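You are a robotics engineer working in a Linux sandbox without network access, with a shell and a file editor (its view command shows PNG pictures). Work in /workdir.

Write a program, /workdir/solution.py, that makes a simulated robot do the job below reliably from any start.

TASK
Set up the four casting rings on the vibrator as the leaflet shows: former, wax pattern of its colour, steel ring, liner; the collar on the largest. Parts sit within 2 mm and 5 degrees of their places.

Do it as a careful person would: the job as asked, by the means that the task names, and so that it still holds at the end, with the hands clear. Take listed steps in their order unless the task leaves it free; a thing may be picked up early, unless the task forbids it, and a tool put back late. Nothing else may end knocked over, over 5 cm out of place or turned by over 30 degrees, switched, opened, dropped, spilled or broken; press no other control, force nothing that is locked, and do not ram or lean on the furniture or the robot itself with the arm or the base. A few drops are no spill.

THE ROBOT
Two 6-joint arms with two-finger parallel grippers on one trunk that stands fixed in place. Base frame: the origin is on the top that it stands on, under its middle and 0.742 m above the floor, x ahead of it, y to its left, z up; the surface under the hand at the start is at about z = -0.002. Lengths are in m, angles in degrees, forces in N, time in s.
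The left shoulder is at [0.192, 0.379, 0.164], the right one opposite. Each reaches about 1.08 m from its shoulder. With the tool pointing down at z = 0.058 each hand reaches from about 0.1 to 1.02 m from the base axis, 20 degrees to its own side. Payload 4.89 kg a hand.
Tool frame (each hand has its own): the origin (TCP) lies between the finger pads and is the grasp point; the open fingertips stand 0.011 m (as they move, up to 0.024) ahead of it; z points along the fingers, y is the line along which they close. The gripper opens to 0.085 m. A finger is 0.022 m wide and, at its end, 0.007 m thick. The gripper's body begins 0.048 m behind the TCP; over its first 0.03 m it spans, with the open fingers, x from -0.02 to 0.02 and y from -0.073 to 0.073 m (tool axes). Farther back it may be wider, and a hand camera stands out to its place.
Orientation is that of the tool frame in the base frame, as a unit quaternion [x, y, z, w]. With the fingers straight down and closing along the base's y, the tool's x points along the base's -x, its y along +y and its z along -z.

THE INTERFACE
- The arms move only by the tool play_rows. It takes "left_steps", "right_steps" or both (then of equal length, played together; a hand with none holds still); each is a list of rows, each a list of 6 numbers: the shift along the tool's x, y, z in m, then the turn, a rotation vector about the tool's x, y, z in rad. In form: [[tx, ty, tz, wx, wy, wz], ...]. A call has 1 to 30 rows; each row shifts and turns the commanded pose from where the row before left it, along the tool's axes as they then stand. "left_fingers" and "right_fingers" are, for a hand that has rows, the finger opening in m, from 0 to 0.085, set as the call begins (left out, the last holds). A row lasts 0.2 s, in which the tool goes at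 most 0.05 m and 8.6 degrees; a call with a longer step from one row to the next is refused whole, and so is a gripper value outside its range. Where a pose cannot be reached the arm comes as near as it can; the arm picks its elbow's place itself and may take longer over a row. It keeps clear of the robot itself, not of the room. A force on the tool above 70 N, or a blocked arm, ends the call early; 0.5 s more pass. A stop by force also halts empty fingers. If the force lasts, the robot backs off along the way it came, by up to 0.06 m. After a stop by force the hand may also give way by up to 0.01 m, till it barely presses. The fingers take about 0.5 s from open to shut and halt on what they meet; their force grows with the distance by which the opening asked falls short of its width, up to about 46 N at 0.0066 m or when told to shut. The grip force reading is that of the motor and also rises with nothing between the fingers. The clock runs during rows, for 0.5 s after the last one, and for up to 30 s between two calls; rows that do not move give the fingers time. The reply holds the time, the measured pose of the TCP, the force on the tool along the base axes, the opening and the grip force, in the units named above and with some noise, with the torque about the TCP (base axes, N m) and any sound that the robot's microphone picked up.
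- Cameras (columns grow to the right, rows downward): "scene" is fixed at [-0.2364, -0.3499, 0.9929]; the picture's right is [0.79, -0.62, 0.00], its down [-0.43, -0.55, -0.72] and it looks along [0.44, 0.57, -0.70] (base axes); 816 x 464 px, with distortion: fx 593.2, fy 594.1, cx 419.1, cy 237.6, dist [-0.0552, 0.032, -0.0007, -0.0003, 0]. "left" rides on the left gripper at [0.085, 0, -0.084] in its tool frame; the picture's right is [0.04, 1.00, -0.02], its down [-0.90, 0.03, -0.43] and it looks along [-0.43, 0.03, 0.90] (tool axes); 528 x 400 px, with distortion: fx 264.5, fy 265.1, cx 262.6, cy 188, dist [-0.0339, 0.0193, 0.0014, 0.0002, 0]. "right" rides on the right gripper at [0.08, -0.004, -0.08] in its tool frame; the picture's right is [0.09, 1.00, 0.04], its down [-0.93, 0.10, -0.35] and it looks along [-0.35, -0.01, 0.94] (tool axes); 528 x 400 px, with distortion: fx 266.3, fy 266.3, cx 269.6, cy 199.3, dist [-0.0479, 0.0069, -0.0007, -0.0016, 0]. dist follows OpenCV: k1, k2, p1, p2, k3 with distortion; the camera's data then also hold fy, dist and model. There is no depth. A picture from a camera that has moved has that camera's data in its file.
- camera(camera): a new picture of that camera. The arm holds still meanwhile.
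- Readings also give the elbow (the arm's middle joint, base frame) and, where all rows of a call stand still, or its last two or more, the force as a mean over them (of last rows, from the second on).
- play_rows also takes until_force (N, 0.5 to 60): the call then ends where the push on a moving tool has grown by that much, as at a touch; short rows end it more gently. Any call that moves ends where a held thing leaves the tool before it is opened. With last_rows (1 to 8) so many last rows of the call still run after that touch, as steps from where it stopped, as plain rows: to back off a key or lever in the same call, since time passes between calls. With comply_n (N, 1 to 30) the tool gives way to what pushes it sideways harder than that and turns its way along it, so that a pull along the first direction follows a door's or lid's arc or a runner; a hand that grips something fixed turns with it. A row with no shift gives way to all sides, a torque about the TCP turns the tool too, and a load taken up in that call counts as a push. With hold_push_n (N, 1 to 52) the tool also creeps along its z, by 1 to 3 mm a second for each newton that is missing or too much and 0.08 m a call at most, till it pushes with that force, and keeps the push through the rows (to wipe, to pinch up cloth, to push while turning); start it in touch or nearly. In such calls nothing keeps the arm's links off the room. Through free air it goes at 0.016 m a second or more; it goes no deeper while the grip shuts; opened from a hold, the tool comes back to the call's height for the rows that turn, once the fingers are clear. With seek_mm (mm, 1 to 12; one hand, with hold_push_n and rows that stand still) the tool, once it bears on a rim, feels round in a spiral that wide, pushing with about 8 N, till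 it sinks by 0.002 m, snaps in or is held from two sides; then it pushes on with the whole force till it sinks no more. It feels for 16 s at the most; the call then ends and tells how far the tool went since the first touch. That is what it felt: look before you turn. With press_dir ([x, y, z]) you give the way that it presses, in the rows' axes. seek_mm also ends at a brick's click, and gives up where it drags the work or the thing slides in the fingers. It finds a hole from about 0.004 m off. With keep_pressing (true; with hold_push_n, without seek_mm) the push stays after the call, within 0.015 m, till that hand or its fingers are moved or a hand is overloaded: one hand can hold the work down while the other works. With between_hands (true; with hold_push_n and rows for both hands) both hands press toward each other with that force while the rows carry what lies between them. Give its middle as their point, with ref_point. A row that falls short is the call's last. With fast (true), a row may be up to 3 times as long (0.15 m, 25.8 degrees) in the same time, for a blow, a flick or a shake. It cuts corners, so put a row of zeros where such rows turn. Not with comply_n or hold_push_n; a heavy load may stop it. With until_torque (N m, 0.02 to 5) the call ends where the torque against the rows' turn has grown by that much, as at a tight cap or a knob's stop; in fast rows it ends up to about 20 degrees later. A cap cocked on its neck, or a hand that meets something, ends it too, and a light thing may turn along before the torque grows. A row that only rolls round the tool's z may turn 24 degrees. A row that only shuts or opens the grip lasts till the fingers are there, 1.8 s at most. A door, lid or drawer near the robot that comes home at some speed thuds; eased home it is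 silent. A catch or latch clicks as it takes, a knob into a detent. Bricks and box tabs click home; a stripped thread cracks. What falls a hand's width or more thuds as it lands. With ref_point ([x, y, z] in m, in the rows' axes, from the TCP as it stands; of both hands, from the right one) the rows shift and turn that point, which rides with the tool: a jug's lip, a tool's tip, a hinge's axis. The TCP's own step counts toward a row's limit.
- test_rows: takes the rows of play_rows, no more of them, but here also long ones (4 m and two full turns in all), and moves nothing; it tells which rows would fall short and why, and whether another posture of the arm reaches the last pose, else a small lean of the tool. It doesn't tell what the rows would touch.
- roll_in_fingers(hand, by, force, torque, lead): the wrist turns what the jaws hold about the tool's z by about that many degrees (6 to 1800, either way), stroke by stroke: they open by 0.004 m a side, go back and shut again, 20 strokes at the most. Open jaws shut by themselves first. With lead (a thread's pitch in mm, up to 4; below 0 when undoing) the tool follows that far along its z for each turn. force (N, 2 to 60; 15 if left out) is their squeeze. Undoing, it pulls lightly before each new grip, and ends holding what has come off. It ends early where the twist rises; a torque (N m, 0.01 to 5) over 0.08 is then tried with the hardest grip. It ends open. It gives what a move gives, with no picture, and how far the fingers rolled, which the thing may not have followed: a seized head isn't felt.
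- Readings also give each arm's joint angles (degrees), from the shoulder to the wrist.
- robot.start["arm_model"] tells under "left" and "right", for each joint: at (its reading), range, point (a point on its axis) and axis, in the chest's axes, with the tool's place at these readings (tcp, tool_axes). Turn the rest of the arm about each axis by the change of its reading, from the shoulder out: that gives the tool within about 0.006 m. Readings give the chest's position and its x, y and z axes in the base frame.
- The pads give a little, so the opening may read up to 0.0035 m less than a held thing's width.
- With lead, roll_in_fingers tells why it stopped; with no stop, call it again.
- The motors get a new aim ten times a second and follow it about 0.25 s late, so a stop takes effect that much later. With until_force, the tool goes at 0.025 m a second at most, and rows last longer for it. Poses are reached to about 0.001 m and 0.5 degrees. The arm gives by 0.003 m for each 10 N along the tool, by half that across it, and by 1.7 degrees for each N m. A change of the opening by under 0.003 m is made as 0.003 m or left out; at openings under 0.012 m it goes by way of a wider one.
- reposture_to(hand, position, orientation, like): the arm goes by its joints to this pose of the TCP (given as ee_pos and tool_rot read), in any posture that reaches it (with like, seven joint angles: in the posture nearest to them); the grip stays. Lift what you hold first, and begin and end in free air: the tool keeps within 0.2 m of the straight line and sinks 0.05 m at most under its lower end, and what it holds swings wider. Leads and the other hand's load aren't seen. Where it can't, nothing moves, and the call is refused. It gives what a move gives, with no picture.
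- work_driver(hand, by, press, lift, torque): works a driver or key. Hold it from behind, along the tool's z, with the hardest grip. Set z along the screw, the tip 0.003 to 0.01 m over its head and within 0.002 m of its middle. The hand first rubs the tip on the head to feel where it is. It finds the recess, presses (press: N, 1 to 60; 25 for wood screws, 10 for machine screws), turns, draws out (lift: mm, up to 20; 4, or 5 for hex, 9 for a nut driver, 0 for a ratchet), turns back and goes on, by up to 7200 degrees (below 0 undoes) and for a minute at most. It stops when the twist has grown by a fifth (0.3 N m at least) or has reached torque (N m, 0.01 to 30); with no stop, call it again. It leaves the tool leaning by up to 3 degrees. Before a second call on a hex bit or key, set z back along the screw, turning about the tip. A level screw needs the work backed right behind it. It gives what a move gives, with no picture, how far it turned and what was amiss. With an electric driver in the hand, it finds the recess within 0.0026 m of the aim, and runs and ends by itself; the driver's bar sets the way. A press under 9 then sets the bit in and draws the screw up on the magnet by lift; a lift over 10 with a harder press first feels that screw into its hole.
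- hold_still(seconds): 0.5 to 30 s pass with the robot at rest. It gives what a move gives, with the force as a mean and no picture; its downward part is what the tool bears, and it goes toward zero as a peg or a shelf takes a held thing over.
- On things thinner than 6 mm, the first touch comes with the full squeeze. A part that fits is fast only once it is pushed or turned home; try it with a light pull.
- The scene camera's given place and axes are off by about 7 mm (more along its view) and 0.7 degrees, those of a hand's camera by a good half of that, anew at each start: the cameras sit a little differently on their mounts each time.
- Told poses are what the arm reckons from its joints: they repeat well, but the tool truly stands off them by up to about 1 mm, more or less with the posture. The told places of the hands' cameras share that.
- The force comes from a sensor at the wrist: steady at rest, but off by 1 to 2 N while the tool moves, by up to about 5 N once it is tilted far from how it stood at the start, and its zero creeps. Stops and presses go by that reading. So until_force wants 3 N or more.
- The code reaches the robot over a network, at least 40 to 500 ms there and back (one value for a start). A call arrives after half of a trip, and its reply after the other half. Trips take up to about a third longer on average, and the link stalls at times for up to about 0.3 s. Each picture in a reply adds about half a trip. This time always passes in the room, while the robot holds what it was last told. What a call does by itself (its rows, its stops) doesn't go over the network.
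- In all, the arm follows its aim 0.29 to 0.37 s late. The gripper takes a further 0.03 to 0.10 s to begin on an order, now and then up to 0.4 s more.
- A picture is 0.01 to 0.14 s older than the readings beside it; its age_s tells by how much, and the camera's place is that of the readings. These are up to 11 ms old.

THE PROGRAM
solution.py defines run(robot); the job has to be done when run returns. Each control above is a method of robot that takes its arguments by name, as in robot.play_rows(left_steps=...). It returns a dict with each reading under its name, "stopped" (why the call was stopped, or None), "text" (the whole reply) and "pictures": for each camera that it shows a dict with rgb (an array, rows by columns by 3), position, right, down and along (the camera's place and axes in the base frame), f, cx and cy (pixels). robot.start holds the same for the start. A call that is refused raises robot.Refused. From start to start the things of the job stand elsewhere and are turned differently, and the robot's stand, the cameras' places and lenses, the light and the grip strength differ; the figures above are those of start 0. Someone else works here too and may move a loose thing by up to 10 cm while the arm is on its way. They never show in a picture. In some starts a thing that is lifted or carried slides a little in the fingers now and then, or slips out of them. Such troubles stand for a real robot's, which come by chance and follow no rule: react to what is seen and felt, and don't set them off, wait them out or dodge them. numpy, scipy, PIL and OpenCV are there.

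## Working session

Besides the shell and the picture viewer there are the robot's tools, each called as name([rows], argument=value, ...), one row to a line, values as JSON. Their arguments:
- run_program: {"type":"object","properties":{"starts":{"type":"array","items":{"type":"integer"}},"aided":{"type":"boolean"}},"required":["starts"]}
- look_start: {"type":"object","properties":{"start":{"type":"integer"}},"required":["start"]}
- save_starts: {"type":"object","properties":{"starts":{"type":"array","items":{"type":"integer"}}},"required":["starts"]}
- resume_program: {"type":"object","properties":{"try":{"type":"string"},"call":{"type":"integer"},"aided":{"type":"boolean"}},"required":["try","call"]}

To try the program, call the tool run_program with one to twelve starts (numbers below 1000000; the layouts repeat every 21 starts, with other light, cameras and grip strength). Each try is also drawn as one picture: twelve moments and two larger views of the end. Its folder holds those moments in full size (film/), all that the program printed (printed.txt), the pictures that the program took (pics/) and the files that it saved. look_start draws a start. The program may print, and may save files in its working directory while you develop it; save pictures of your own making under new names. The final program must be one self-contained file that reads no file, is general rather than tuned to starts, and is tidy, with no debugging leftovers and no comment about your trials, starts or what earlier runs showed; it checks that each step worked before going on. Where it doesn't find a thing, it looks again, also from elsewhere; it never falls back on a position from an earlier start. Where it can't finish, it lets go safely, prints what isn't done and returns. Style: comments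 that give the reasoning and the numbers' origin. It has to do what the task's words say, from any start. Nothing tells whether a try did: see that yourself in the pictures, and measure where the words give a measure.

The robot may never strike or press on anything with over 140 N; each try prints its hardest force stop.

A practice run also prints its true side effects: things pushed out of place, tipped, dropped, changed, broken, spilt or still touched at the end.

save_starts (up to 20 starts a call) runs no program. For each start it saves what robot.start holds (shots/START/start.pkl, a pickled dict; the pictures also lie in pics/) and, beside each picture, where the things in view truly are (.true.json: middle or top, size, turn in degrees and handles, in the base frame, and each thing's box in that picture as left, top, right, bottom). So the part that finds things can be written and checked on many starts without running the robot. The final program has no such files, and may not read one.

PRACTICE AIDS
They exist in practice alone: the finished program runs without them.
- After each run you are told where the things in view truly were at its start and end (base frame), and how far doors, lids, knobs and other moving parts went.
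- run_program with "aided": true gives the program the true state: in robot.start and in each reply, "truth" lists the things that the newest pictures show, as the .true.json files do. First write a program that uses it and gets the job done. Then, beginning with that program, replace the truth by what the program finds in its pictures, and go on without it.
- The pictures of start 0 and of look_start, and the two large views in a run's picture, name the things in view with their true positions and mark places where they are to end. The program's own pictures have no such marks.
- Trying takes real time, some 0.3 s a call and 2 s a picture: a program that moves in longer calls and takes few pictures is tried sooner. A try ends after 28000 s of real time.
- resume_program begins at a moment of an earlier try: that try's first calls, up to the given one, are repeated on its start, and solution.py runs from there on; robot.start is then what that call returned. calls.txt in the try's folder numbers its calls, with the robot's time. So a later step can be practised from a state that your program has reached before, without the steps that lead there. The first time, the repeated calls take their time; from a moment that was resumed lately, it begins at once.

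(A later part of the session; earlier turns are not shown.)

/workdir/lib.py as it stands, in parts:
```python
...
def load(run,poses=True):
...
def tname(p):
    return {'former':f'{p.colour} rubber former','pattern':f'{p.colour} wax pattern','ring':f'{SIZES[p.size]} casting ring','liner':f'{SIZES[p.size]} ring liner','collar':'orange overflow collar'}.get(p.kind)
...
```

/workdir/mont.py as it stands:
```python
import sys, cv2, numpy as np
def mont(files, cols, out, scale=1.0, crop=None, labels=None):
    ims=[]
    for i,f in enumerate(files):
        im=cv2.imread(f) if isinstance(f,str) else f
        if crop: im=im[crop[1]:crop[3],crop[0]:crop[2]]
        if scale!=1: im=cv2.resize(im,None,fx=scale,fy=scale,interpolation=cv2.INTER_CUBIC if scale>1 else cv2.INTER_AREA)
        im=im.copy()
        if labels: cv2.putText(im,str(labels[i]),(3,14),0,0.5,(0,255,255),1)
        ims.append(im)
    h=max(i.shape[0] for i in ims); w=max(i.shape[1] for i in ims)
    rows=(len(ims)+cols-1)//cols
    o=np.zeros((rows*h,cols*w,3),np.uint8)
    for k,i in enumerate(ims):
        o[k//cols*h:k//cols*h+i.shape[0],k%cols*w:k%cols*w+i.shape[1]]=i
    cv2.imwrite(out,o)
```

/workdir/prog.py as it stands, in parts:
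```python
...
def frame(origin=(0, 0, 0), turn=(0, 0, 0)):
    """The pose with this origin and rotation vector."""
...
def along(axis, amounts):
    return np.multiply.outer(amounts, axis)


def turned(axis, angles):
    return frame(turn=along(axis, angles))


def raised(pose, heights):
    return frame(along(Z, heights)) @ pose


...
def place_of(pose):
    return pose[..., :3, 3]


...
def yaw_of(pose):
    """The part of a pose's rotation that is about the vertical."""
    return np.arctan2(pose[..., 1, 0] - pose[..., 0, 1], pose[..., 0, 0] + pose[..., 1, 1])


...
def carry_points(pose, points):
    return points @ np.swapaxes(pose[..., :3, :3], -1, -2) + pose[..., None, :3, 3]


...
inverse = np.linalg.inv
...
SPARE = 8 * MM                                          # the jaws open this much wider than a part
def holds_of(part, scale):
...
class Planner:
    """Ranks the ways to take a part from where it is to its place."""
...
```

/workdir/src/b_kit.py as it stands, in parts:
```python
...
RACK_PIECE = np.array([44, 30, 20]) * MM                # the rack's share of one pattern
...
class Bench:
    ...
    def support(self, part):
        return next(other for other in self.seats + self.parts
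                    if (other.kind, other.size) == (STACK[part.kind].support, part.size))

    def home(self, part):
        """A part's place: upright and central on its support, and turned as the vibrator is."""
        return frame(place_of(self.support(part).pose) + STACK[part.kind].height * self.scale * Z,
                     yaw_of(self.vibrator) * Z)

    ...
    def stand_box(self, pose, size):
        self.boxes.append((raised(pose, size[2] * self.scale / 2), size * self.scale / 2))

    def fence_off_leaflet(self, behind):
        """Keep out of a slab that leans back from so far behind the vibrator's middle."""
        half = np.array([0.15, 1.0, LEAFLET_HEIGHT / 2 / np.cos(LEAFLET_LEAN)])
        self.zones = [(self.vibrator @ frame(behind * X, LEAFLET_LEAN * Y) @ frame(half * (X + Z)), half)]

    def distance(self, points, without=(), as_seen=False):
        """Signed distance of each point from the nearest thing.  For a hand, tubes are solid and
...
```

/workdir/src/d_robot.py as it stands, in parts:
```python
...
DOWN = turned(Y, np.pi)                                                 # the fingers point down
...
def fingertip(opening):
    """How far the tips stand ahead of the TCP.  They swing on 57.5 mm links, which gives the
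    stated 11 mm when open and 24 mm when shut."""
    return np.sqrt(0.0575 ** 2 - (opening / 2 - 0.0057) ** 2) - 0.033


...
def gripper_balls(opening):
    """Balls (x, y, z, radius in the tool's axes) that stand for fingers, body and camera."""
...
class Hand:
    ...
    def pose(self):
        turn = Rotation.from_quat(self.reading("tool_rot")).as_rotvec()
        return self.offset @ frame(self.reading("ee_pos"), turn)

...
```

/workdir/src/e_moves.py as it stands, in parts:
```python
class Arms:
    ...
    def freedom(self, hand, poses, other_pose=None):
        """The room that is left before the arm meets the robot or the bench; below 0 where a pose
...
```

```bash
cd /workdir && cat src/e_moves.py src/f_survey.py src/g_plan.py
```

```text
class Arms:
    """Both hands, and their ways through free air."""

    # Where a resting hand waits, from its shoulder.  The left arm swings back, since only that
    # turns its bulky shoulder away from the parts by its foot.
    RESTS = {"left": ([-0.38, 0.27, 0.2], 160 * DEG), "right": ([0.35, 0.1, 0.2], 0.0)}

    def __init__(self, robot, bench):
        link = Link(robot)
        self.bench, self.hands = bench, [Hand(link, "left"), Hand(link, "right")]

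    def other(self, hand):
        return self.hands[1 - self.hands.index(hand)]

    def rest_pose(self, hand):
        offset, yaw = self.RESTS[hand.name]
        return frame(hand.shoulder + offset, yaw * Z) @ DOWN

    def balls(self, opening, part=None, grip=None):
        """The gripper's balls, with points round both ends of the part that it holds."""
        balls = gripper_balls(opening)
        if part is None:
            return balls
        disc = np.vstack([part.radius * radial(np.arange(10) * np.pi / 5), np.zeros(3)])
        points = carry_points(self.bench.sized(grip), np.vstack([disc, disc + part.height * Z]))
        return np.vstack([balls, np.pad(points, ((0, 0), (0, 1)))])

    def gap(self, poses, balls, without=()):
        """How far the balls stay from the things on the bench, at each pose of the tool."""
        return (self.bench.distance(carry_points(poses, balls[:, :3]), without) - balls[:, 3]).min(-1)

    def freedom(self, hand, poses, other_pose=None):
        """The room that is left before the arm meets the robot or the bench; below 0 where a pose
        is out of reach.  The robot itself keeps about 35 mm between its links."""
        reached, _, rods = hand.posture(poses)
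        other = self.other(hand)
        other_pose = self.rest_pose(other) if other_pose is None else other_pose
        other_gripper = (place_of(other_pose), place_of(other_pose @ frame(-0.1 * Z)), 0.1)
        body = rods[:3] + other.posture(other_pose)[2] + [other_gripper, MAST]
        shares = np.linspace(0, 1, 4)
        links = np.stack([a + (b - a) * share for a, b, _ in rods[5:] for share in shares], -2)
        balls = gripper_balls(FULLY_OPEN)
        balls = balls[balls[:, 3] > 5 * MM]
        points = np.concatenate([links, carry_points(poses, balls[:, :3])], -2)
        radii = np.concatenate([np.full(links.shape[-2], 0.04), balls[:, 3]])
        room = np.min([(rod_distance(points, a, b) - radii - radius).min(-1) for a, b, radius in body], 0)
        room = np.minimum(room - 0.037, self.bench.distance(links).min(-1) - 0.075)
        return np.where(reached, room, -1.0)

    def way(self, hand, start, goal, balls, without=(), step=0.04, other_pose=None):
        """Up, across and down, no higher than is needed to pass 12 mm clear; None if there is
        no way.  It always passes over the tallest loose part, which may have been moved."""
        lowest = [(carry_points(end, balls[:, :3])[:, 2] - balls[:, 3]).min() for end in (start, goal)]
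        for level in self.bench.table + 0.07 * self.bench.scale + np.arange(0, 0.3, 0.012):
            up, over = (raised(end, max(level - low, 0)) for end, low in zip((start, goal), lowest))
            for laps in (0, -1, 1):
                across = swing(hand, up, over, laps, 0.015)
                roll = hand.posture(np.concatenate([up[None], across]))[1]
                if np.abs(np.diff(roll)).max() < np.pi:         # the last joint cannot go right round
                    break
            else:
                continue
            free = self.freedom(hand, np.concatenate([up[None], across]), other_pose).min() > -4 * MM
            if free and self.gap(across, balls, without).min() > 12 * MM:
                # The arm follows late and would cut the corners, so it rests a row in each.
                return np.concatenate([straight(start, up, step), up[None], swing(hand, up, over, laps, step),
                                       over[None], straight(over, goal, step)])
        return None

    def travel(self, hand, goal, opening=None):
        """Take a hand to a pose in free air.  Returns False, without moving it, if it has no way."""
        wide = hand.opening if opening is None else max(opening, hand.opening)
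        way = self.way(hand, hand.aim, goal, self.balls(wide, hand.held, hand.grip), [hand.held],
                       0.02 if hand.held else 0.04, self.other(hand).pose)
        if way is None or not hand.allows(way):
            return False
        stopped = hand.play(way, opening)
        if stopped:
            raise Setback(stopped)
        return True

    def resting(self, hand):
        return length(place_of(hand.pose) - place_of(self.rest_pose(hand))) < 0.02

    def rest(self, hand):
        if not self.resting(hand) and not self.travel(hand, self.rest_pose(hand)):
            raise Setback(f"the {hand.name} hand has no way to its rest")

    def look_at(self, hand, point, distance, slant=0.0, yaw=None):
        """A view of a point, as nearly as the arm can from that distance and with the line of
        sight slanted that much from upright; None if it cannot get there at all."""
        # A little above the middle of the picture, where the fingers are not in the way.
        sight = hand.camera[:3, :3] @ unit(Z - 0.12 * Y)
        yaws, tilts, farther = (values.ravel() for values in np.meshgrid(
            np.arange(0, 360, 20) * DEG, np.arange(-36, 37, 12) * DEG, [1, 1.2, 1.5]))
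        turns = turned(Z, yaws) @ DOWN @ turned(Y, np.arctan2(-sight[0], sight[2]) - slant + tilts)
        poses = frame(point) @ turns @ frame(-place_of(hand.camera) - along(sight, distance * farther))
        off_yaw = (np.abs(wrapped(yaws - yaw_of(hand.pose @ DOWN))) / 2 if yaw is None
                   else np.abs(wrapped(yaws - yaw)) * 2)
        cost = off_yaw + np.abs(tilts) * 5 + farther * 4
        usable = (self.freedom(hand, poses) > 5 * MM) & (self.gap(poses, self.balls(FULLY_OPEN)) > 25 * MM)
        for pose in poses[usable][np.argsort(cost[usable])[:6]]:
            self.rest(self.other(hand))
            if self.travel(hand, pose, None if hand.held else FULLY_OPEN):
                return hand.look()
        return None


# ---------------------------------------------------------------------------------- the survey

class Surveyor:
    """Calibrates the cameras and finds the things on the bench."""

    def __init__(self, arms):
        self.arms, self.bench = arms, arms.bench

    def find_vibrator(self):
        """Look down on the table before each arm in turn.  Returns the hand that saw the seats."""
        for ahead, inward in ((0.3, 0.1), (0.3, 0.3), (0.3, -0.1), (0.5, 0.2), (0.5, 0.0)):
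            for hand in self.arms.hands:
                point = hand.shoulder * (X + Y) + [ahead, hand.side * inward, 0]
                view = self.arms.look_at(hand, point, 0.45, 10 * DEG)
                if view and self._find_seats(view, point):
                    return hand
        raise Setback("the vibrator was not found")

    def _find_seats(self, view, point):
        bench, best = self.bench, (0.0,)
        for bench.scale in np.arange(0.86, 1.15, 0.07):
            poses = frame(grid(point + VIBRATOR[2] * bench.scale * Z, 0.26, 4 * MM))
            found = [Finder(bench, seat, [view]).among(poses, play_of(2, 8), 2)[0] for seat in bench.seats]
            best = max(best, (sum(s.match for s in found), bench.scale, found), key=lambda entry: entry[0])
        if best[0] < 4 * 0.5:
            return False
        _, bench.scale, found = best
        for seat, sighting in zip(bench.seats, found):
            seat.pose = sighting.pose
        if self._fit_vibrator() < 8 * MM:
            bench.fence_off_leaflet(0.12)
            return True
        for seat in bench.seats:
            seat.pose = None
        return False

    def _fit_vibrator(self):
        """Set the vibrator's pose from its seats.  Returns the worst seat's distance from its place."""
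        bench = self.bench
        places = np.array([place_of(seat.pose) for seat in bench.seats]) * (X + Y)
        offsets = places - places.mean(0)
        yaw = np.arctan2(np.cross(SEAT_PLACES, offsets)[:, 2].sum(), (SEAT_PLACES * offsets).sum())
        bench.vibrator = frame(places.mean(0) + bench.table * Z, yaw * Z)
        return length((carry_points(bench.sized(bench.vibrator), SEAT_PLACES) - places)[:, :2]).max()

    def calibrate(self, hand):
        """Look at the seats from all round.  Different yaws show how the camera sits across the
        tool, different slants how it sits along it, and looking past them how it is turned."""
        middle = place_of(self.bench.vibrator) + VIBRATOR[2] * Z
        out = middle - hand.shoulder
        bearing, views = np.arctan2(out[1], out[0]), []
        for farther in (0.0, 0.05):
            for yaw, slant, distance, aside in ((-120, 20, 0.16, 0), (-80, -15, 0.23, 0.07),
                                                (-60, 40, 0.2, 0), (0, 5, 0.22, -0.08), (60, 35, 0.23, 0.06),
                                                (100, -10, 0.18, 0), (140, 20, 0.16, 0)):
                yaw = bearing + yaw * DEG
                point = middle + aside * radial(yaw + np.pi / 2)
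                views.append(self.arms.look_at(hand, point, distance + farther, slant * DEG, yaw))
            if self._adjust(hand, [view for view in views if view]):
                hand.calibrated = True
                return

    def _adjust(self, hand, views):
        """Bundle adjustment.  The first hand also fixes the kit's scale, the table's height and
        the seats; the second one only how far its own reckoning is off from that."""
        bench, first = self.bench, not self.arms.other(hand).calibrated
        scale, places = bench.scale, np.array([place_of(seat.pose)[:2] for seat in bench.seats])

        def misses(unknowns):                           # all in mm, mrad or thousandths
            hand.mount = frame(unknowns[:3] * MM, unknowns[3:6] * MM)
            if first:
                bench.scale, bench.table = scale + unknowns[6] * MM, unknowns[7] * MM
                for seat, place in zip(bench.seats, places + unknowns[8:].reshape(4, 2) * MM):
                    seat.pose = frame([*place, bench.table + VIBRATOR[2] * bench.scale])
            else:
                hand.offset = frame(unknowns[6:] * MM)
            return np.concatenate([unknowns / 20] + [
                ((view.project(bench.sized(seat.pose), e.points) - e.pixels) * e.normals).sum(1) / e.doubt
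                for view, seat, e in found])

        unknowns = np.zeros(16 if first else 9)
        for play, trials in ((play_of(7, 9), 2000), (play_of(1, 1), 100), (play_of(0.3, 0.3), 20)):
            found = []
            for view, seat in itertools.product(views, bench.seats):
                finder = Finder(bench, seat, [view])
                sighting = finder.near(seat.pose, play, trials=trials)
                if sighting.match > 0.5:
                    found.append((view, seat, finder.edges(view, sighting.pose)))
            if len(found) < 12:
                return False
            unknowns = least_squares(misses, unknowns, loss="soft_l1").x
            misses(unknowns)
        self._fit_vibrator()
        return True

    def find_parts(self):
        """Look round the vibrator, then farther out and with the other hand, till all are found."""
        bench = self.bench
        for (reach, count), hand in itertools.product(((0.16, 7), (0.27, 9)), self.arms.hands):
            missing = [part for part in bench.parts if part.pose is None]
            if missing and hand.calibrated:
                points = carry_points(bench.vibrator, reach * radial(np.arange(count) * 2 * np.pi / count))
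                views = [self.arms.look_at(hand, point, 0.29) for point in points]
                self.find_standing(missing, [view for view in views if view], place_of(bench.vibrator),
                                   reach + 0.18)

    def find_standing(self, parts, views, middle, reach):
        """Find parts that stand upright on the table or in the rack.  Tubes of neighbouring sizes
        look much alike, so the best matches choose first and no two share a place."""
        bench = self.bench
        for racked in (False, True):
            spots = grid(middle, reach, 3 * MM) + racked * RACK_FOOT * bench.scale * Z
            spots = spots[bench.distance(spots + 12 * MM * Z, as_seen=True) > 0]
            poses = frame(spots, yaw_of(bench.vibrator) * Z)
            play = play_of(1.5, 0.5, 0, 20 * racked)
            offers = [(sighting, part) for part in parts if (part.kind == "pattern") == racked
                      for sighting in Finder(bench, part, views).among(poses, play, 3)]
            for sighting, part in sorted(offers, key=lambda offer: -offer[0].match):
                if part.pose is None and sighting.match > 0.52 and bench.has_room(part, sighting.pose):
                    part.pose = sighting.pose


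# ---------------------------------------------------------------------------- choosing a grip

# A hold: the yaws of the tool round the part that it allows, how far the jaws' middle is off the
# part's axis at each, the width between the pads, the height at which they touch the part, how
# far the fingertips reach past that, and a cost that ranks it.
Hold = namedtuple("Hold", "spins offsets width height past cost")
Plan = namedtuple("Plan", "hand hold grip yaw")         # yaw: of the part, once it is in its place

SPARE = 8 * MM                                          # the jaws open this much wider than a part


def holds_of(part, scale):
    spins = np.arange(24) * 15 * DEG
    if part.kind == "collar":
        # Too limp to be squeezed across, so it is taken by its wall; with the wall's curve over
        # a 22 mm pad, that is 7 mm thick.
        return [Hold(spins, side * 25.8 * MM * scale, 7 * MM, (part.height - 6 * MM) * scale, 6 * MM * scale, 0)
                for side in (-1, 1)]
    if part.kind != "pattern":
        # Only the top 10 mm of a former stand out of its seat, and a liner has to be let go as
        # high over its place as it is gripped deep; so these two are gripped short.
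        depth = {"former": 4.4 * scale, "liner": 5, "ring": 9}[part.kind] * MM
        return [Hold(spins, 0.0, 2 * part.radius * scale, part.height * scale - depth, depth, 0)]
    # A pattern is steadiest where a pad lies along the hub or on two heads at once.
    by_heads = {0: [(spins[3::6], 0), (spins[::6], 2)], 1: [(spins[::4], 0)], 2: [(spins[::12], 2)], 3: []}
    by_hub = {0: [], 1: [], 2: [spins[6::12]], 3: [spins]}
    holds = [Hold(some, 0.0, 2 * HUB[0, 0] * scale, 14 * MM * scale, 3.3 * MM, 0) for some in by_hub[part.size]]
    for some, cost in by_heads[part.size]:
        across = radial(some + np.pi / 2) @ part.heads().T * scale
        holds.append(Hold(some, (across.max(1) + across.min(1)) / 2, np.ptp(across[0]) + 8.85 * MM * scale,
                          28 * MM * scale, 11 * MM, cost))
    return holds


class Planner:
    """Ranks the ways to take a part from where it is to its place."""

    # Leaning about the closing line keeps the pads flat on the part, and moves the wrist by up to
    # 0.15 m: out to the far side of the bench, or away from the arm's own foot.
    TILTS = np.array([0, -8, 8, -16, 16, -24, 24, -34, 34]) * DEG

    def __init__(self, arms):
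        self.arms, self.bench = arms, arms.bench

    def _cost(self, hand, poses, balls, without):
        """How cramped it is to come straight down to each pose; infinite where that cannot be."""
        column = raised(poses, np.array([0, 0.012, 0.025, 0.045])[:, None, None])
        gaps = (self.bench.distance(carry_points(column, balls[:, :3]), without) - balls[:, 3]).min(0)
        room = self.arms.freedom(hand, raised(poses, np.array([0, 0.05, 0.1])[:, None, None])).min(0)
        cost = np.exp(-np.maximum(gaps, 0) / (3 * MM)).sum(-1) + 3 * np.exp(-np.maximum(room, 0) / 0.015)
        return np.where((gaps.min(-1) > 0.8 * MM) & (room > 0), cost, np.inf)

    def plans(self, part, home):
        support, offers = self.bench.support(part), []
        for hand, hold in itertools.product(self.arms.hands, holds_of(part, self.bench.scale)):
            if not hand.calibrated:
                continue
            tools = (turned(Z, hold.spins) @ frame(along(Y, hold.offsets) + hold.height * Z) @ DOWN
                     @ turned(Y, self.TILTS[:, None]) @ frame((hold.past - fingertip(hold.width)) * Z))
            balls = gripper_balls(hold.width + SPARE)
            picking = self._cost(hand, part.pose @ tools, balls, [part])
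            placing = self._cost(hand, home @ tools, balls, [part, support])
            turns = wrapped(hold.spins - hold.spins[:, None])
            turning = 0.4 * np.abs(wrapped(turns + yaw_of(home) - yaw_of(part.pose)))
            if part.kind == "pattern":                  # its heads are to stand as in the leaflet
                alike = (np.abs(wrapped(turns * len(part.heads()))) < DEG) | (len(part.heads()) == 1)
                turning = np.where(alike, 6.0 * (np.abs(turns) > DEG), np.inf)
            costs = (picking[:, :, None] + placing[:, None] + turning + hold.cost
                     + np.abs(self.TILTS)[:, None, None] / (8 * DEG) + 0.7 * self.arms.resting(hand))
            for tilt, pick, place in zip(*np.unravel_index(np.argsort(costs, None)[:60], costs.shape)):
                plan = Plan(hand, hold, inverse(tools[tilt, pick]), yaw_of(home) + turns[pick, place])
                offers.append((costs[tilt, pick, place], plan))
        for cost, plan in sorted(offers, key=lambda offer: offer[0]):
            if np.isfinite(cost) and self._has_way(part, plan, home):
                yield plan

    def _has_way(self, part, plan, home):
        start = raised(part.pose @ inverse(plan.grip), 0.015)
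        goal = raised(frame(place_of(home), plan.yaw * Z) @ inverse(plan.grip), self.bench.overhead(part))
        balls = self.arms.balls(plan.hold.width, part, plan.grip)
        return self.arms.way(plan.hand, start, goal, balls, [part]) is not None
```

```bash
cd /workdir && cat src/h_job.py src/z_run.py devwrap.py devhooks.py build.sh lib.py t6.py ed.py
```

```text
# ------------------------------------------------------------------------------- the assembly

# How far under a part's width the jaws are asked at first, with each further try and at the
# most, in mm, and the grip force in N that is enough.  Rubber gives about 0.8 N a millimetre.
# Wax would be crushed by the 20 N that the jaws give from 1 mm under, so they creep up on it.
SQUEEZE = {"former": (6, 1.5, 9, 3.5), "pattern": (0.2, 0.13, 0.86, 1.2), "ring": (2.5, 1, 3.5, 10),
           "liner": (2, 1, 3, 8), "collar": (1.2, 0.3, 2.7, 5)}
TOUCH = 5                                               # N; the force reading errs by up to 2
GOOD_MATCH = 0.5


class Transfer:
    """One attempt to take one part to its place."""

    def __init__(self, arms, part, plan):
        self.arms, self.bench, self.part = arms, arms.bench, part
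        self.plan, self.hand, self.hold = plan, plan.hand, plan.hold
        # A liner has 0.3 mm of play in its ring and a peg about as little; the others over 1 mm.
        self.fine = (0.15 if part.kind in ("liner", "pattern") else 0.35) * MM
        self.origin = None

    def home(self):
        return frame(place_of(self.bench.home(self.part)), self.plan.yaw * Z)

    def go(self, goal):
        if not self.arms.travel(self.hand, goal):
            raise Setback("there is no free way")

    def peek(self, above, opening=None):
        """Look at what is under a pose.  If there is room, the hand stands back for it, so that
        the camera looks nearly straight down and past whatever is held."""
        back = -unit(above[:3, 0] * (X + Y))
        for away, higher in ((0.05, 0), (0.05, 0.03), (0.03, 0.03), (0, 0.07), (0, 0.03), (0, 0)):
            goal = frame(away * back + higher * Z) @ above
            balls = self.arms.balls(opening or self.hand.opening, self.hand.held, self.hand.grip)
            if (self.arms.gap(goal, balls, [self.hand.held]) > 10 * MM
                    and self.arms.travel(self.hand, goal, opening)):
                return self.hand.look()
        raise Setback("there is no free way")

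    def ease(self, goal, step=0.005):
        """A move on which nothing should be met."""
        stopped = self.hand.slide(goal, step, until_force=2 * TOUCH)
        if stopped:
            raise Setback(stopped)

    def settle(self, goal, point):
        """Correct the pose till a point that rides with the tool is level where it should be."""
        for _ in range(6):
            miss = carry_points(self.hand.pose, point[None]) - carry_points(goal, point[None])
            if length(miss[0, :2]) < self.fine:
                break
            self.ease(frame(-0.6 * miss[0]) @ self.hand.aim)

    def pick(self):
        part, hand, grip = self.part, self.hand, self.plan.grip
        view = self.peek(raised(part.pose @ inverse(grip), 0.06 if part.height < 0.04 else 0.04),
                         self.hold.width + SPARE)
        play = play_of(2, 0.2, 0, 4 * (part.kind == "pattern" and len(part.heads()) > 1))
        sighting = Finder(self.bench, part, [view]).near(part.pose, play)
        if sighting.match < GOOD_MATCH:
            raise Setback("it is not where it was seen")
        part.pose = self.origin = sighting.pose
        goal = part.pose @ inverse(grip)
        self.go(raised(goal, place_of(hand.aim)[2] - place_of(goal)[2]))
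        self.ease(goal)
        self.settle(goal, np.zeros(3))
        self.close()
        # The jaws centre the part between them; along the pads it stays where it was.
        hand.held, hand.grip = part, inverse(hand.pose) @ part.pose
        hand.grip[1, 3] = grip[1, 3]
        self.ease(raised(hand.aim, 0.015), 0.003)

    def close(self):
        hand, width = self.hand, self.hold.width
        first, more, most, enough = SQUEEZE[self.part.kind]
        for squeeze in np.arange(first, most + 1e-6, more) * MM:
            # The jaws make no step under 3 mm, and from that near they also arrive gently.
            hand.fingers(width - squeeze + 3.3 * MM)
            hand.fingers(width - squeeze)
            if hand.reading("grasp_force") >= enough:
                break
        if hand.reading("grasp_force") < enough / 3 or hand.opening > width + 1.5 * MM:
            raise Setback("the jaws did not close on it")

    def check_grip(self, view):
        """Measure the part in the fingers: first as if it had stayed put, then as if it had slid."""
        part, hand = self.part, self.hand
        squash = np.eye(4)
        if part.kind == "former":
            squash[:3, :3] -= (1 - hand.opening / self.hold.width) * np.outer(hand.grip[1, :3], hand.grip[1, :3])
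        finder = Finder(self.bench, part, [view], squash)
        pivot = hand.pose @ frame((fingertip(self.hold.width) - self.hold.past) * Z)
        units = np.repeat([MM, DEG], 3)
        stayed = finder.near(part.pose, units * [0.2, 0.4, 0.2, 0.7, 0.5, 0.7], pivot, trials=100)
        slid = finder.near(part.pose, units * [2.5, 0.5, 3, 1.5, 5, 2], pivot, trials=2000)
        sighting = slid if slid.match > stayed.match + 0.12 else stayed
        if sighting.match < 0.3:
            raise Setback("it is not seen in the fingers")
        part.pose, hand.grip = sighting.pose, inverse(hand.pose) @ sighting.pose

    def over(self, height):
        """The tool's pose that holds the part so high over its place."""
        return raised(self.home() @ inverse(self.hand.grip), height)

    def carry(self):
        """Bring the part near its place, and measure both from there: so close by, the errors of
        the arm and of the camera are the same for the two."""
        support = self.bench.support(self.part)
        view = self.peek(self.over(self.bench.overhead(self.part)))
        self.check_grip(view)
        sighting = Finder(self.bench, support, [view]).near(support.pose, play_of(1.5, 0.1))
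        if sighting.match < 0.4:
            raise Setback(f"the {support.name} is not where it was seen")
        support.pose = sighting.pose
        self.go(self.over(self.bench.overhead(self.part)))

    def insert(self):
        part, hand, bench = self.part, self.hand, self.bench
        mouth = bench.mouth(part)
        # Should it land on the mouth's rim, it is lifted off and tried a little to each side.
        asides = [0 * Z] + [reach * self.fine * radial(np.array(angle * 2.4))
                            for angle, reach in enumerate(np.linspace(3, 8, 12))]
        for aside in asides:
            self.ease(self.over(mouth + 6 * MM))
            self.check_grip(hand.look())
            self.ease(frame(aside) @ self.over(mouth + 2 * MM), 0.002)
            self.settle(frame(aside) @ self.over(mouth + 2 * MM), place_of(hand.grip))
            end = 0.0
            if part.kind == "liner":                    # till the fingertips are just over the ring
                tips = carry_points(self.over(0), gripper_balls(hand.opening)[:, :3])[:, 2].min()
                end = place_of(self.home())[2] + mouth + 1.5 * MM - tips
            if self.lower(end, mouth):
                return
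        raise Setback("it does not go in")

    def height(self):
        return place_of(self.hand.pose @ self.hand.grip)[2] - place_of(self.home())[2]

    def lower(self, end, mouth):
        """Go straight down till the part is that high over its place.  Returns whether it got there."""
        hand = self.hand
        # A brush with the wall on the way in stops the arm too, so go on while it still sinks.
        for _ in range(5):
            before = self.height()
            stopped = hand.slide(raised(hand.aim, end - 0.7 * MM - before), 0.002, until_force=TOUCH)
            if stopped and "force" not in stopped:
                raise Setback(stopped)
            if not stopped or self.height() > min(before, mouth) - 0.8 * MM or self.height() < end + 0.5 * MM:
                break
        if self.part.kind == "liner":
            return self.height() < end + 4 * MM
        # A lightly held part that met the rim has been pushed up in the fingers instead.
        self.check_grip(hand.look())
        return self.height() < mouth / 2

    def release(self):
        hand = self.hand
        self.part.pose = hand.pose @ hand.grip
        # A finger inside the collar needs more room, since the wall curves round it.
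        hand.fingers(self.hold.width + SPARE + 6 * MM * (self.part.kind == "collar"))
        hand.held = hand.grip = None
        self.ease(raised(hand.aim, 0.035))

    def inspect(self):
        """Two views give the part's height and lean as well as its place."""
        part, hand = self.part, self.hand
        part.pose = self.home()
        views = [hand.look(), self.peek(raised(hand.aim, 0.005))]
        play = play_of(1, 1.5, 2, 4 * (part.kind == "pattern" and len(part.heads()) > 1))
        sighting = Finder(self.bench, part, views).near(part.pose, play)
        self.seen = sighting
        part.pose = frame(place_of(sighting.pose) * (X + Y) + place_of(self.home()) * Z, self.plan.yaw * Z)
        part.placed = True

    def run(self):
        self.pick()
        self.carry()
        self.insert()
        self.release()
        self.inspect()


class Job:
    def __init__(self, robot):
        self.bench = Bench()
        self.arms = Arms(robot, self.bench)
        self.surveyor, self.planner = Surveyor(self.arms), Planner(self.arms)

    def survey(self):
        bench = self.bench
        hand = self.surveyor.find_vibrator()
        self.surveyor.calibrate(hand)
        bench.stand_box(bench.vibrator, VIBRATOR)
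        self.surveyor.calibrate(self.arms.other(hand))
        self.surveyor.find_parts()
        found = [part for part in bench.parts if part.pose is not None]
        for part in found:
            if part.kind == "pattern":
                bench.stand_box(frame(place_of(part.pose) * (X + Y) + bench.table * Z,
                                      yaw_of(bench.vibrator) * Z), RACK_PIECE)
        farthest = max(place_of(inverse(bench.vibrator) @ part.pose)[0] + part.radius for part in found)
        bench.fence_off_leaflet(min(farthest + 0.015, 0.21))

    def run(self):
        self.survey()
        for part in self.bench.parts:
            plan = next(self.planner.plans(part, self.bench.home(part)))
            self.arms.rest(self.arms.other(plan.hand))
            Transfer(self.arms, part, plan).run()


def run(robot):
    Job(robot).run()


# ======================= development wrapper (not part of the final program) =======================
import pickle as _pk, sys as _sys, time as _time, traceback as _tb
np.set_printoptions(precision=2, suppress=True, linewidth=200)
DEV = {'calls': [], 'truth': {}, 'views': 0}
class _Rec:
    def __init__(s, r): s.r = r; s.start = r.start; s.Refused = r.Refused; s.note(r.start)
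    def note(s, o):
        for t in o.get('truth') or []: DEV['truth'][t['name']] = dict(t, call=len(DEV['calls']))
    def __getattr__(s, n):
        def f(**kw):
            try: o = getattr(s.r, n)(**kw)
            except s.Refused as e:
                DEV['calls'].append((n, kw, str(e))); print('REFUSED', n, e); raise
            DEV['calls'].append((n, kw, o)); s.note(o)
            if n == 'camera': DEV['views'] += 1
            if n == 'test_rows' and 'fall short' in o['text']: print('  test_rows:', o['text'][:200].replace('\n', ' '))
            return o
        return f
_run = run
def run(robot):
    live = type(robot).__name__ != 'Replay'
    out = _sys.stdout
    if live: _sys.stdout = open('out.txt', 'w', buffering=1)
    t0 = _time.time(); c0 = _time.process_time()
    try: _run(_Rec(robot))
    except Exception: _tb.print_exc(file=_sys.stdout); print('CRASH', file=out)
    finally:
        print('real', round(_time.time() - t0), 'cpu', round(_time.process_time() - c0), 'calls', len(DEV['calls']), 'views', DEV['views'])
        if live:
            b = DEV.pop('bench', None)
            if b: DEV['bench'] = dict(scale=b.scale, table=b.table, vibrator=b.vibrator, poses={p.name: p.pose for p in b.parts + b.seats})
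            _pk.dump(dict(DEV, start=robot.start), open('log.pkl', 'wb')); _sys.stdout = out
def _tname(p):
    return {'former':f'{p.colour} rubber former','pattern':f'{p.colour} wax pattern','ring':f'{SIZES[p.size]} casting ring','liner':f'{SIZES[p.size]} ring liner','collar':'orange overflow collar'}.get(p.kind)
def _d(a, b):
    m = inverse(a) @ b; return f'{(place_of(m)*1000).round(1)}{(turn_of(m)/DEG).round(1)}'
def _truth(p, pose):
    t = DEV['truth'].get(_tname(p))
    if not t or len(DEV['calls']) - t['call'] > 0: return ''
    c = DEV['bench'].middle(p, pose)
    return f" T{((np.array([*t['centre'][:2], t['foot_top_z'][0]]) - [*c[:2], pose[2,3]])*1000).round(1)} tilt {t['tilt']} yaw {t['yaw']+90}"
def _hook(cls, name):
    def deco(f):
        old = getattr(cls, name); setattr(cls, name, lambda s, *a, **k: f(old, s, *a, **k))
    return deco
@_hook(Job, 'survey')
def _(old, s):
    DEV['bench'] = s.bench; DEV['quiet'] = True
    try: old(s)
    finally: DEV['hands'] = {h.name: (h.mount, h.offset) for h in s.arms.hands}; DEV['quiet'] = False
    DEV['first'] = {p.name: p.pose for p in s.bench.parts + s.bench.seats}
    print('scale', round(s.bench.scale, 4), 'table', round(s.bench.table, 4), 'yaw', round(yaw_of(s.bench.vibrator)/DEG, 1), 'missing', [p.name for p in s.bench.parts if p.pose is None])
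@_hook(Transfer, 'run')
def _(old, s):
    t = s.part.pose @ inverse(s.plan.grip)
    print(f"== {s.part.name} {s.hand.name} w {s.hold.width*1000:.1f} tilt {180-lean_of(s.plan.grip)/DEG:.0f} yaw {yaw_of(t@DOWN)/DEG:.0f}->{yaw_of(s.home()@inverse(s.plan.grip)@DOWN)/DEG:.0f} call {len(DEV['calls'])} t {s.hand.link.readings['time']}")
    return old(s)
@_hook(Transfer, 'close')
def _(old, s):
    try: old(s)
    finally: print(f"  close under {(s.hold.width-s.hand.asked)*1000:.2f} read {(s.hand.opening-s.hold.width)*1000:.1f} F {s.hand.reading('grasp_force')}")
@_hook(Transfer, 'settle')
def _(old, s, goal, point):
    n = len(DEV['calls']); old(s, goal, point)
    print('  settle', len(DEV['calls']) - n, ((carry_points(s.hand.pose, point[None]) - carry_points(goal, point[None]))[0]*1000).round(2))
@_hook(Transfer, 'lower')
def _(old, s, end, mouth):
    n = len(DEV['calls']); r = old(s, end, mouth)
    print(f"  lower {r} height {s.height()*1000:.1f} end {end*1000:.1f} mouth {mouth*1000:.1f} stops", [(o[s.hand.name+'_ee_pos'][2], o[s.hand.name+'_force']) for c, k, o in DEV['calls'][n:] if o.get('stopped')])
    return r
@_hook(Finder, 'near')
def _(old, s, pose, play, pivot=None, **k):
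    r = old(s, pose, play, pivot, **k)
    if not DEV.get('quiet', True):
        f = frame(place_of(pose)) if pivot is None else pivot
        print(f"  {'see ' if pivot is None else 'held'} v{DEV['views']-1} {s.part.kind} m {r.match:.2f} {_d(f, r.pose @ inverse(pose) @ f)}{_truth(s.part, r.pose)}")
        DEV.setdefault('fits', []).append(dict(view=DEV['views']-1, n=len(s.views), part=s.part.name, pose=pose, play=play, pivot=pivot, shape=s.shape, got=r.pose, match=r.match, poses={p.name: p.pose for p in s.bench.parts + s.bench.seats}, boxes=list(s.bench.boxes)))
    return r
#!/bin/bash
# build.sh [dev]
cd /workdir; cat src/[a-z]_*.py > prog.py
if [ "$1" = dev ]; then cat prog.py devwrap.py devhooks.py > solution.py; else cp prog.py solution.py; fi
cat prog.py devwrap.py devhooks.py > progdev.py
python -m py_compile solution.py
from progdev import *
import pickle,time,sys,glob
from mont import mont
class FakeRobot:
    def __init__(s,start): s.start=start
def load(run,poses=True):
    D=pickle.load(open(f'runs/{run}/log.pkl','rb')); b=Bench(); arms=Arms(FakeRobot(D['start']),b); H={h.name:h for h in arms.hands}
    for n,(m,o) in D['hands'].items(): H[n].mount,H[n].offset,H[n].calibrated=m,o,True
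    B=D['bench']; b.scale,b.table,b.vibrator=B['scale'],B['table'],B['vibrator']; b.stand_box(b.vibrator,VIBRATOR); b.fence_off_leaflet(.15)
    for p in b.seats+(b.parts if poses else []): p.pose=B['poses'][p.name]
    shots=[]; last=D['start']
    for i,(n,kw,o) in enumerate(D['calls']):
        if n=='camera': shots.append((i,kw['camera'],o,last))
        elif n!='test_rows' and isinstance(o,dict): last=o
    def view(k):
        i,h,o,last=shots[k]; H[h].link.readings=last; v=View(o['pictures'][h],H[h]); v.tool=H[h].pose; v.truth={t['name']:t for t in o.get('truth',[])}; return v
    D['shots']=shots
    return D,b,arms,view
def tname(p):
    return {'former':f'{p.colour} rubber former','pattern':f'{p.colour} wax pattern','ring':f'{SIZES[p.size]} casting ring','liner':f'{SIZES[p.size]} ring liner','collar':'orange overflow collar'}.get(p.kind)
def draw(F,v,pose,half=40,size=240,label=''):
    e=F.edges(v,pose); c=v.project(pose@F.shape,F.part.height*.6*Z[None])[0].round(); k=size/(2*half)
    M=np.array([[k,0,size/2-k*c[0]],[0,k,size/2-k*c[1]]])
    im=cv2.warpAffine(v.rgb[...,::-1].copy(),M,(size,size),flags=cv2.INTER_CUBIC).clip(0,255).astype(np.uint8)
    if e:
        m=v.project(pose@F.shape,e.points); r=((m-e.pixels)*e.normals).sum(1)
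        for q,d,x in zip(m,e.doubt,r):
            cv2.circle(im,tuple(np.int32(np.round(M@[*q,1]))),1,(0,0,0) if np.isinf(d) else (255,255,255) if abs(x)<.6 else (255,0,255),-1)
    cv2.putText(im,label,(3,14),0,.45,(0,255,255),1)
    return im
from lib import *
for st in sys.argv[1:]:
    D,b,arms,view=load(f'012_start{st}'); t0=time.time()
    for p in b.parts:
        if p.pose is None:
            t=D['truth'][tname(p)]; p.pose=frame([*t['centre'][:2],t['foot_top_z'][0]],yaw_of(b.vibrator)*Z)
        if p.kind=='pattern': b.stand_box(frame(place_of(p.pose)*(X+Y)+b.table*Z,yaw_of(b.vibrator)*Z),RACK_PIECE)
    b.fence_off_leaflet(max(place_of(inverse(b.vibrator)@p.pose)[0]+p.radius for p in b.parts)+.015)
    P=Planner(arms); out=[]; cur=arms.hands[0]; arms.resting=lambda h:h is not cur
    for p in b.parts:
        pl=next(P.plans(p,b.home(p)),None)
        if pl: cur=pl.hand
        out.append('NONE' if pl is None else f"{pl.hand.name[0]}{180-lean_of(pl.grip)/DEG:.0f}"+(f"w{pl.hold.width*1000:.0f}y{wrapped(pl.yaw-yaw_of(b.vibrator))/DEG:.0f}" if p.kind=='pattern' else ''))
        p.pose=b.home(p); p.placed=True
    print(st,round(time.time()-t0),' '.join(out))
def sub(f,a,b):
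    import glob
    f=f if '.' in f else glob.glob(f'/workdir/src/{f}_*.py')[0]
    s=open(f).read(); assert s.count(a)==1,(f,a[:80],s.count(a)); open(f,'w').write(s.replace(a,b))
```

```bash
cd /workdir && export OMP_NUM_THREADS=1 && bash build.sh dev && cat > t7.py <<'E'
from lib import *
for st in sys.argv[1:]:
    D,b,arms,view=load(f'012_start{st}'); t0=time.time()
    for p in b.parts:
        if p.pose is None:
            t=D['truth'][tname(p)]; p.pose=frame([*t['centre'][:2],t['foot_top_z'][0]],yaw_of(b.vibrator)*Z)
        if p.kind=='pattern': b.stand_box(frame(place_of(p.pose)*(X+Y)+b.table*Z,yaw_of(b.vibrator)*Z),RACK_PIECE)
    b.fence_off_leaflet(max(place_of(inverse(b.vibrator)@p.pose)[0]+p.radius for p in b.parts)+.015)
    P=Planner(arms)
    for p in b.parts[:2]: p.pose=b.home(p); p.placed=True
    part=b.parts[2]; print(st, part.name, place_of(part.pose).round(3), 'vib', place_of(b.vibrator).round(3), 'shoulder', arms.hands[0].shoulder)
    hold=holds_of(part,b.scale)[0]
    for hand in arms.hands:
        tools = (turned(Z, hold.spins) @ frame(along(Y, hold.offsets) + hold.height * Z) @ DOWN @ turned(Y, P.TILTS[:, None]) @ frame((hold.past - fingertip(hold.width)) * Z))
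        balls=gripper_balls(hold.width+SPARE)
        for nm,poses,wo in (('pick',part.pose@tools,[part]),('place',b.home(part)@tools,[part,b.support(part)])):
            column = raised(poses, np.array([0, 0.012, 0.025, 0.045])[:, None, None])
            gaps = (b.distance(carry_points(column, balls[:, :3]), wo) - balls[:, 3]).min(0).min(-1)
            room = arms.freedom(hand, raised(poses, np.array([0, 0.05, 0.1])[:, None, None])).min(0)
            print(' ',hand.name,nm,'gap ok',(gaps>.0008).sum(1),'room ok',(room>0).sum(1),'both',((gaps>.0008)&(room>0)).sum(1), 'best room', (np.where(gaps>.0008,room,-1).max(1)*1000).round())
E
python t7.py 2 5 6 11
```

```text
2 medium blue former [ 0.18  0.44 -0.01] vib [ 0.34  0.35 -0.01] shoulder [0.06 0.42 0.16]
  left pick gap ok [24 22 24 19 24 16 24 14 19] room ok [0 0 0 0 0 0 0 0 0] both [0 0 0 0 0 0 0 0 0] best room [-1000. -1000. -1000. -1000. -1000.   -32.   -41.   -13.   -26.]
  left place gap ok [24 24 24 24 24 24 24 24 24] room ok [22 22 22 22 22 18 20 16 18] both [22 22 22 22 22 18 20 16 18] best room [69. 67. 67. 64. 64. 59. 59. 54. 54.]
  right pick gap ok [24 22 24 19 24 16 24 14 19] room ok [0 0 0 0 0 2 0 0 0] both [0 0 0 0 0 0 0 0 0] best room [-46. -32. -52. -42. -50. -60. -38. -64. -32.]
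  right place gap ok [24 24 24 24 24 24 24 24 24] room ok [23 23 23 22 21 17 16 16 15] both [23 23 23 22 21 17 16 16 15] best room [69. 67. 67. 64. 64. 59. 59. 54. 54.]
5 medium blue former [ 0.17  0.39 -0.01] vib [ 0.33  0.25 -0.01] shoulder [0.06 0.42 0.16]
  left pick gap ok [24 24 24 21 24 19 24 15 23] room ok [0 0 0 0 0 0 0 0 0] both [0 0 0 0 0 0 0 0 0] best room [-1000. -1000. -1000. -1000. -1000. -1000. -1000.   -28.   -26.]
  left place gap ok [24 24 24 24 24 24 24 24 24] room ok [22 22 22 22 22 22 22 18 20] both [22 22 22 22 22 22 22 18 20] best room [69. 67. 67. 64. 64. 59. 59. 54. 54.]
  right pick gap ok [24 24 24 21 24 19 24 15 23] room ok [0 0 0 0 0 0 0 0 0] both [0 0 0 0 0 0 0 0 0] best room [-42. -32. -45. -18. -41.  -1. -36.  -0. -24.]
  right place gap ok [24 24 24 24 24 24 24 24 24] room ok [23 23 23 23 23 22 23 21 23] both [23 23 23 23 23 22 23 21 23] best room [69. 67. 67. 64. 64. 59. 59. 54. 54.]
6 medium blue former [ 0.21  0.44 -0.01] vib [ 0.34  0.36 -0.01] shoulder [0.06 0.42 0.16]
  left pick gap ok [16 14 16 12 16  8 15  9 12] room ok [0 0 0 0 0 0 0 0 0] both [0 0 0 0 0 0 0 0 0] best room [-1000. -1000. -1000. -1000. -1000. -1000.   -12. -1000.   -91.]
  left place gap ok [24 24 24 24 24 24 24 24 24] room ok [22 22 22 22 22 18 20 16 18] both [22 22 22 22 22 18 20 16 18] best room [69. 68. 68. 64. 64. 60. 60. 54. 54.]
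  right pick gap ok [16 14 16 12 16  8 15  9 12] room ok [0 0 0 3 0 0 0 0 0] both [0 0 0 0 0 0 0 0 0] best room [-25. -10. -34. -42. -39. -81. -26. -90. -47.]
  right place gap ok [24 24 24 24 24 24 24 24 24] room ok [23 23 23 20 19 16 15 15 14] both [23 23 23 20 19 16 15 15 14] best room [69. 68. 68. 64. 64. 60. 60. 54. 54.]
11 medium blue former [ 0.2   0.47 -0.  ] vib [ 0.33  0.39 -0.  ] shoulder [0.06 0.42 0.16]
  left pick gap ok [14 11 14 10 13 10 14 10 10] room ok [0 0 0 0 0 0 0 1 0] both [0 0 0 0 0 0 0 0 0] best room [-1000. -1000. -1000. -1000. -1000. -1000.   -14. -1000.  -103.]
  left place gap ok [24 24 24 24 24 24 24 24 24] room ok [23 23 23 22 23 16 19 15 18] both [23 23 23 22 23 16 19 15 18] best room [69. 67. 67. 64. 64. 59. 59. 54. 54.]
  right pick gap ok [14 11 14 10 13 10 14 10 10] room ok [0 0 0 0 0 0 0 0 0] both [0 0 0 0 0 0 0 0 0] best room [-1000.   -27.   -49.   -60.   -59.   -61.   -43.   -64.   -64.]
  right place gap ok [24 24 24 24 24 24 24 24 24] room ok [23 23 23 16 15 14 13 14 13] both [23 23 23 16 15 14 13 14 13] best room [69. 67. 67. 64. 64. 59. 59. 54. 54.]
```

```bash
cd /workdir && ls runs/012_start5 runs/012_start5/film | head -40; ls runs
```

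```text
runs/012_start5:
calls.txt
film
film.png
log.pkl
out.txt
pics
printed.txt
solution.py

runs/012_start5/film:
00_0s.png
01_17s.png
02_23s.png
03_37s.png
04_53s.png
05_65s.png
06_71s.png
07_93s.png
08_108s.png
09_127s.png
10_136s.png
11_147s.png
003_start9
004_start9
005_start13
005_start7
005_start8
006_start7
007_start0
007_start13
007_start7
007_start9
008_start13
008_start7
008_start8
009_start8
010_start8
011_start0
011_start8
012_start1
012_start10
012_start11
012_start13
012_start2
012_start3
012_start4
012_start5
012_start6
012_start8
```

```bash
cd /workdir && python -c "
from mont import mont
import cv2
ims=[cv2.imread(f'runs/012_start{s}/film/'+sorted(__import__('os').listdir(f'runs/012_start{s}/film'))[-1]) for s in (2,5,6,11)]
print(ims[0].shape)
import numpy as np
cv2.imwrite('tmp/m.png',np.vstack([np.hstack(ims[:2]),np.hstack(ims[2:])]))
"; cat mont.py
```

```text
(400, 640, 3)
import sys, cv2, numpy as np
def mont(files, cols, out, scale=1.0, crop=None, labels=None):
    ims=[]
    for i,f in enumerate(files):
        im=cv2.imread(f) if isinstance(f,str) else f
        if crop: im=im[crop[1]:crop[3],crop[0]:crop[2]]
        if scale!=1: im=cv2.resize(im,None,fx=scale,fy=scale,interpolation=cv2.INTER_CUBIC if scale>1 else cv2.INTER_AREA)
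        im=im.copy()
        if labels: cv2.putText(im,str(labels[i]),(3,14),0,0.5,(0,255,255),1)
        ims.append(im)
    h=max(i.shape[0] for i in ims); w=max(i.shape[1] for i in ims)
    rows=(len(ims)+cols-1)//cols
    o=np.zeros((rows*h,cols*w,3),np.uint8)
    for k,i in enumerate(ims):
        o[k//cols*h:k//cols*h+i.shape[0],k%cols*w:k%cols*w+i.shape[1]]=i
    cv2.imwrite(out,o)
```

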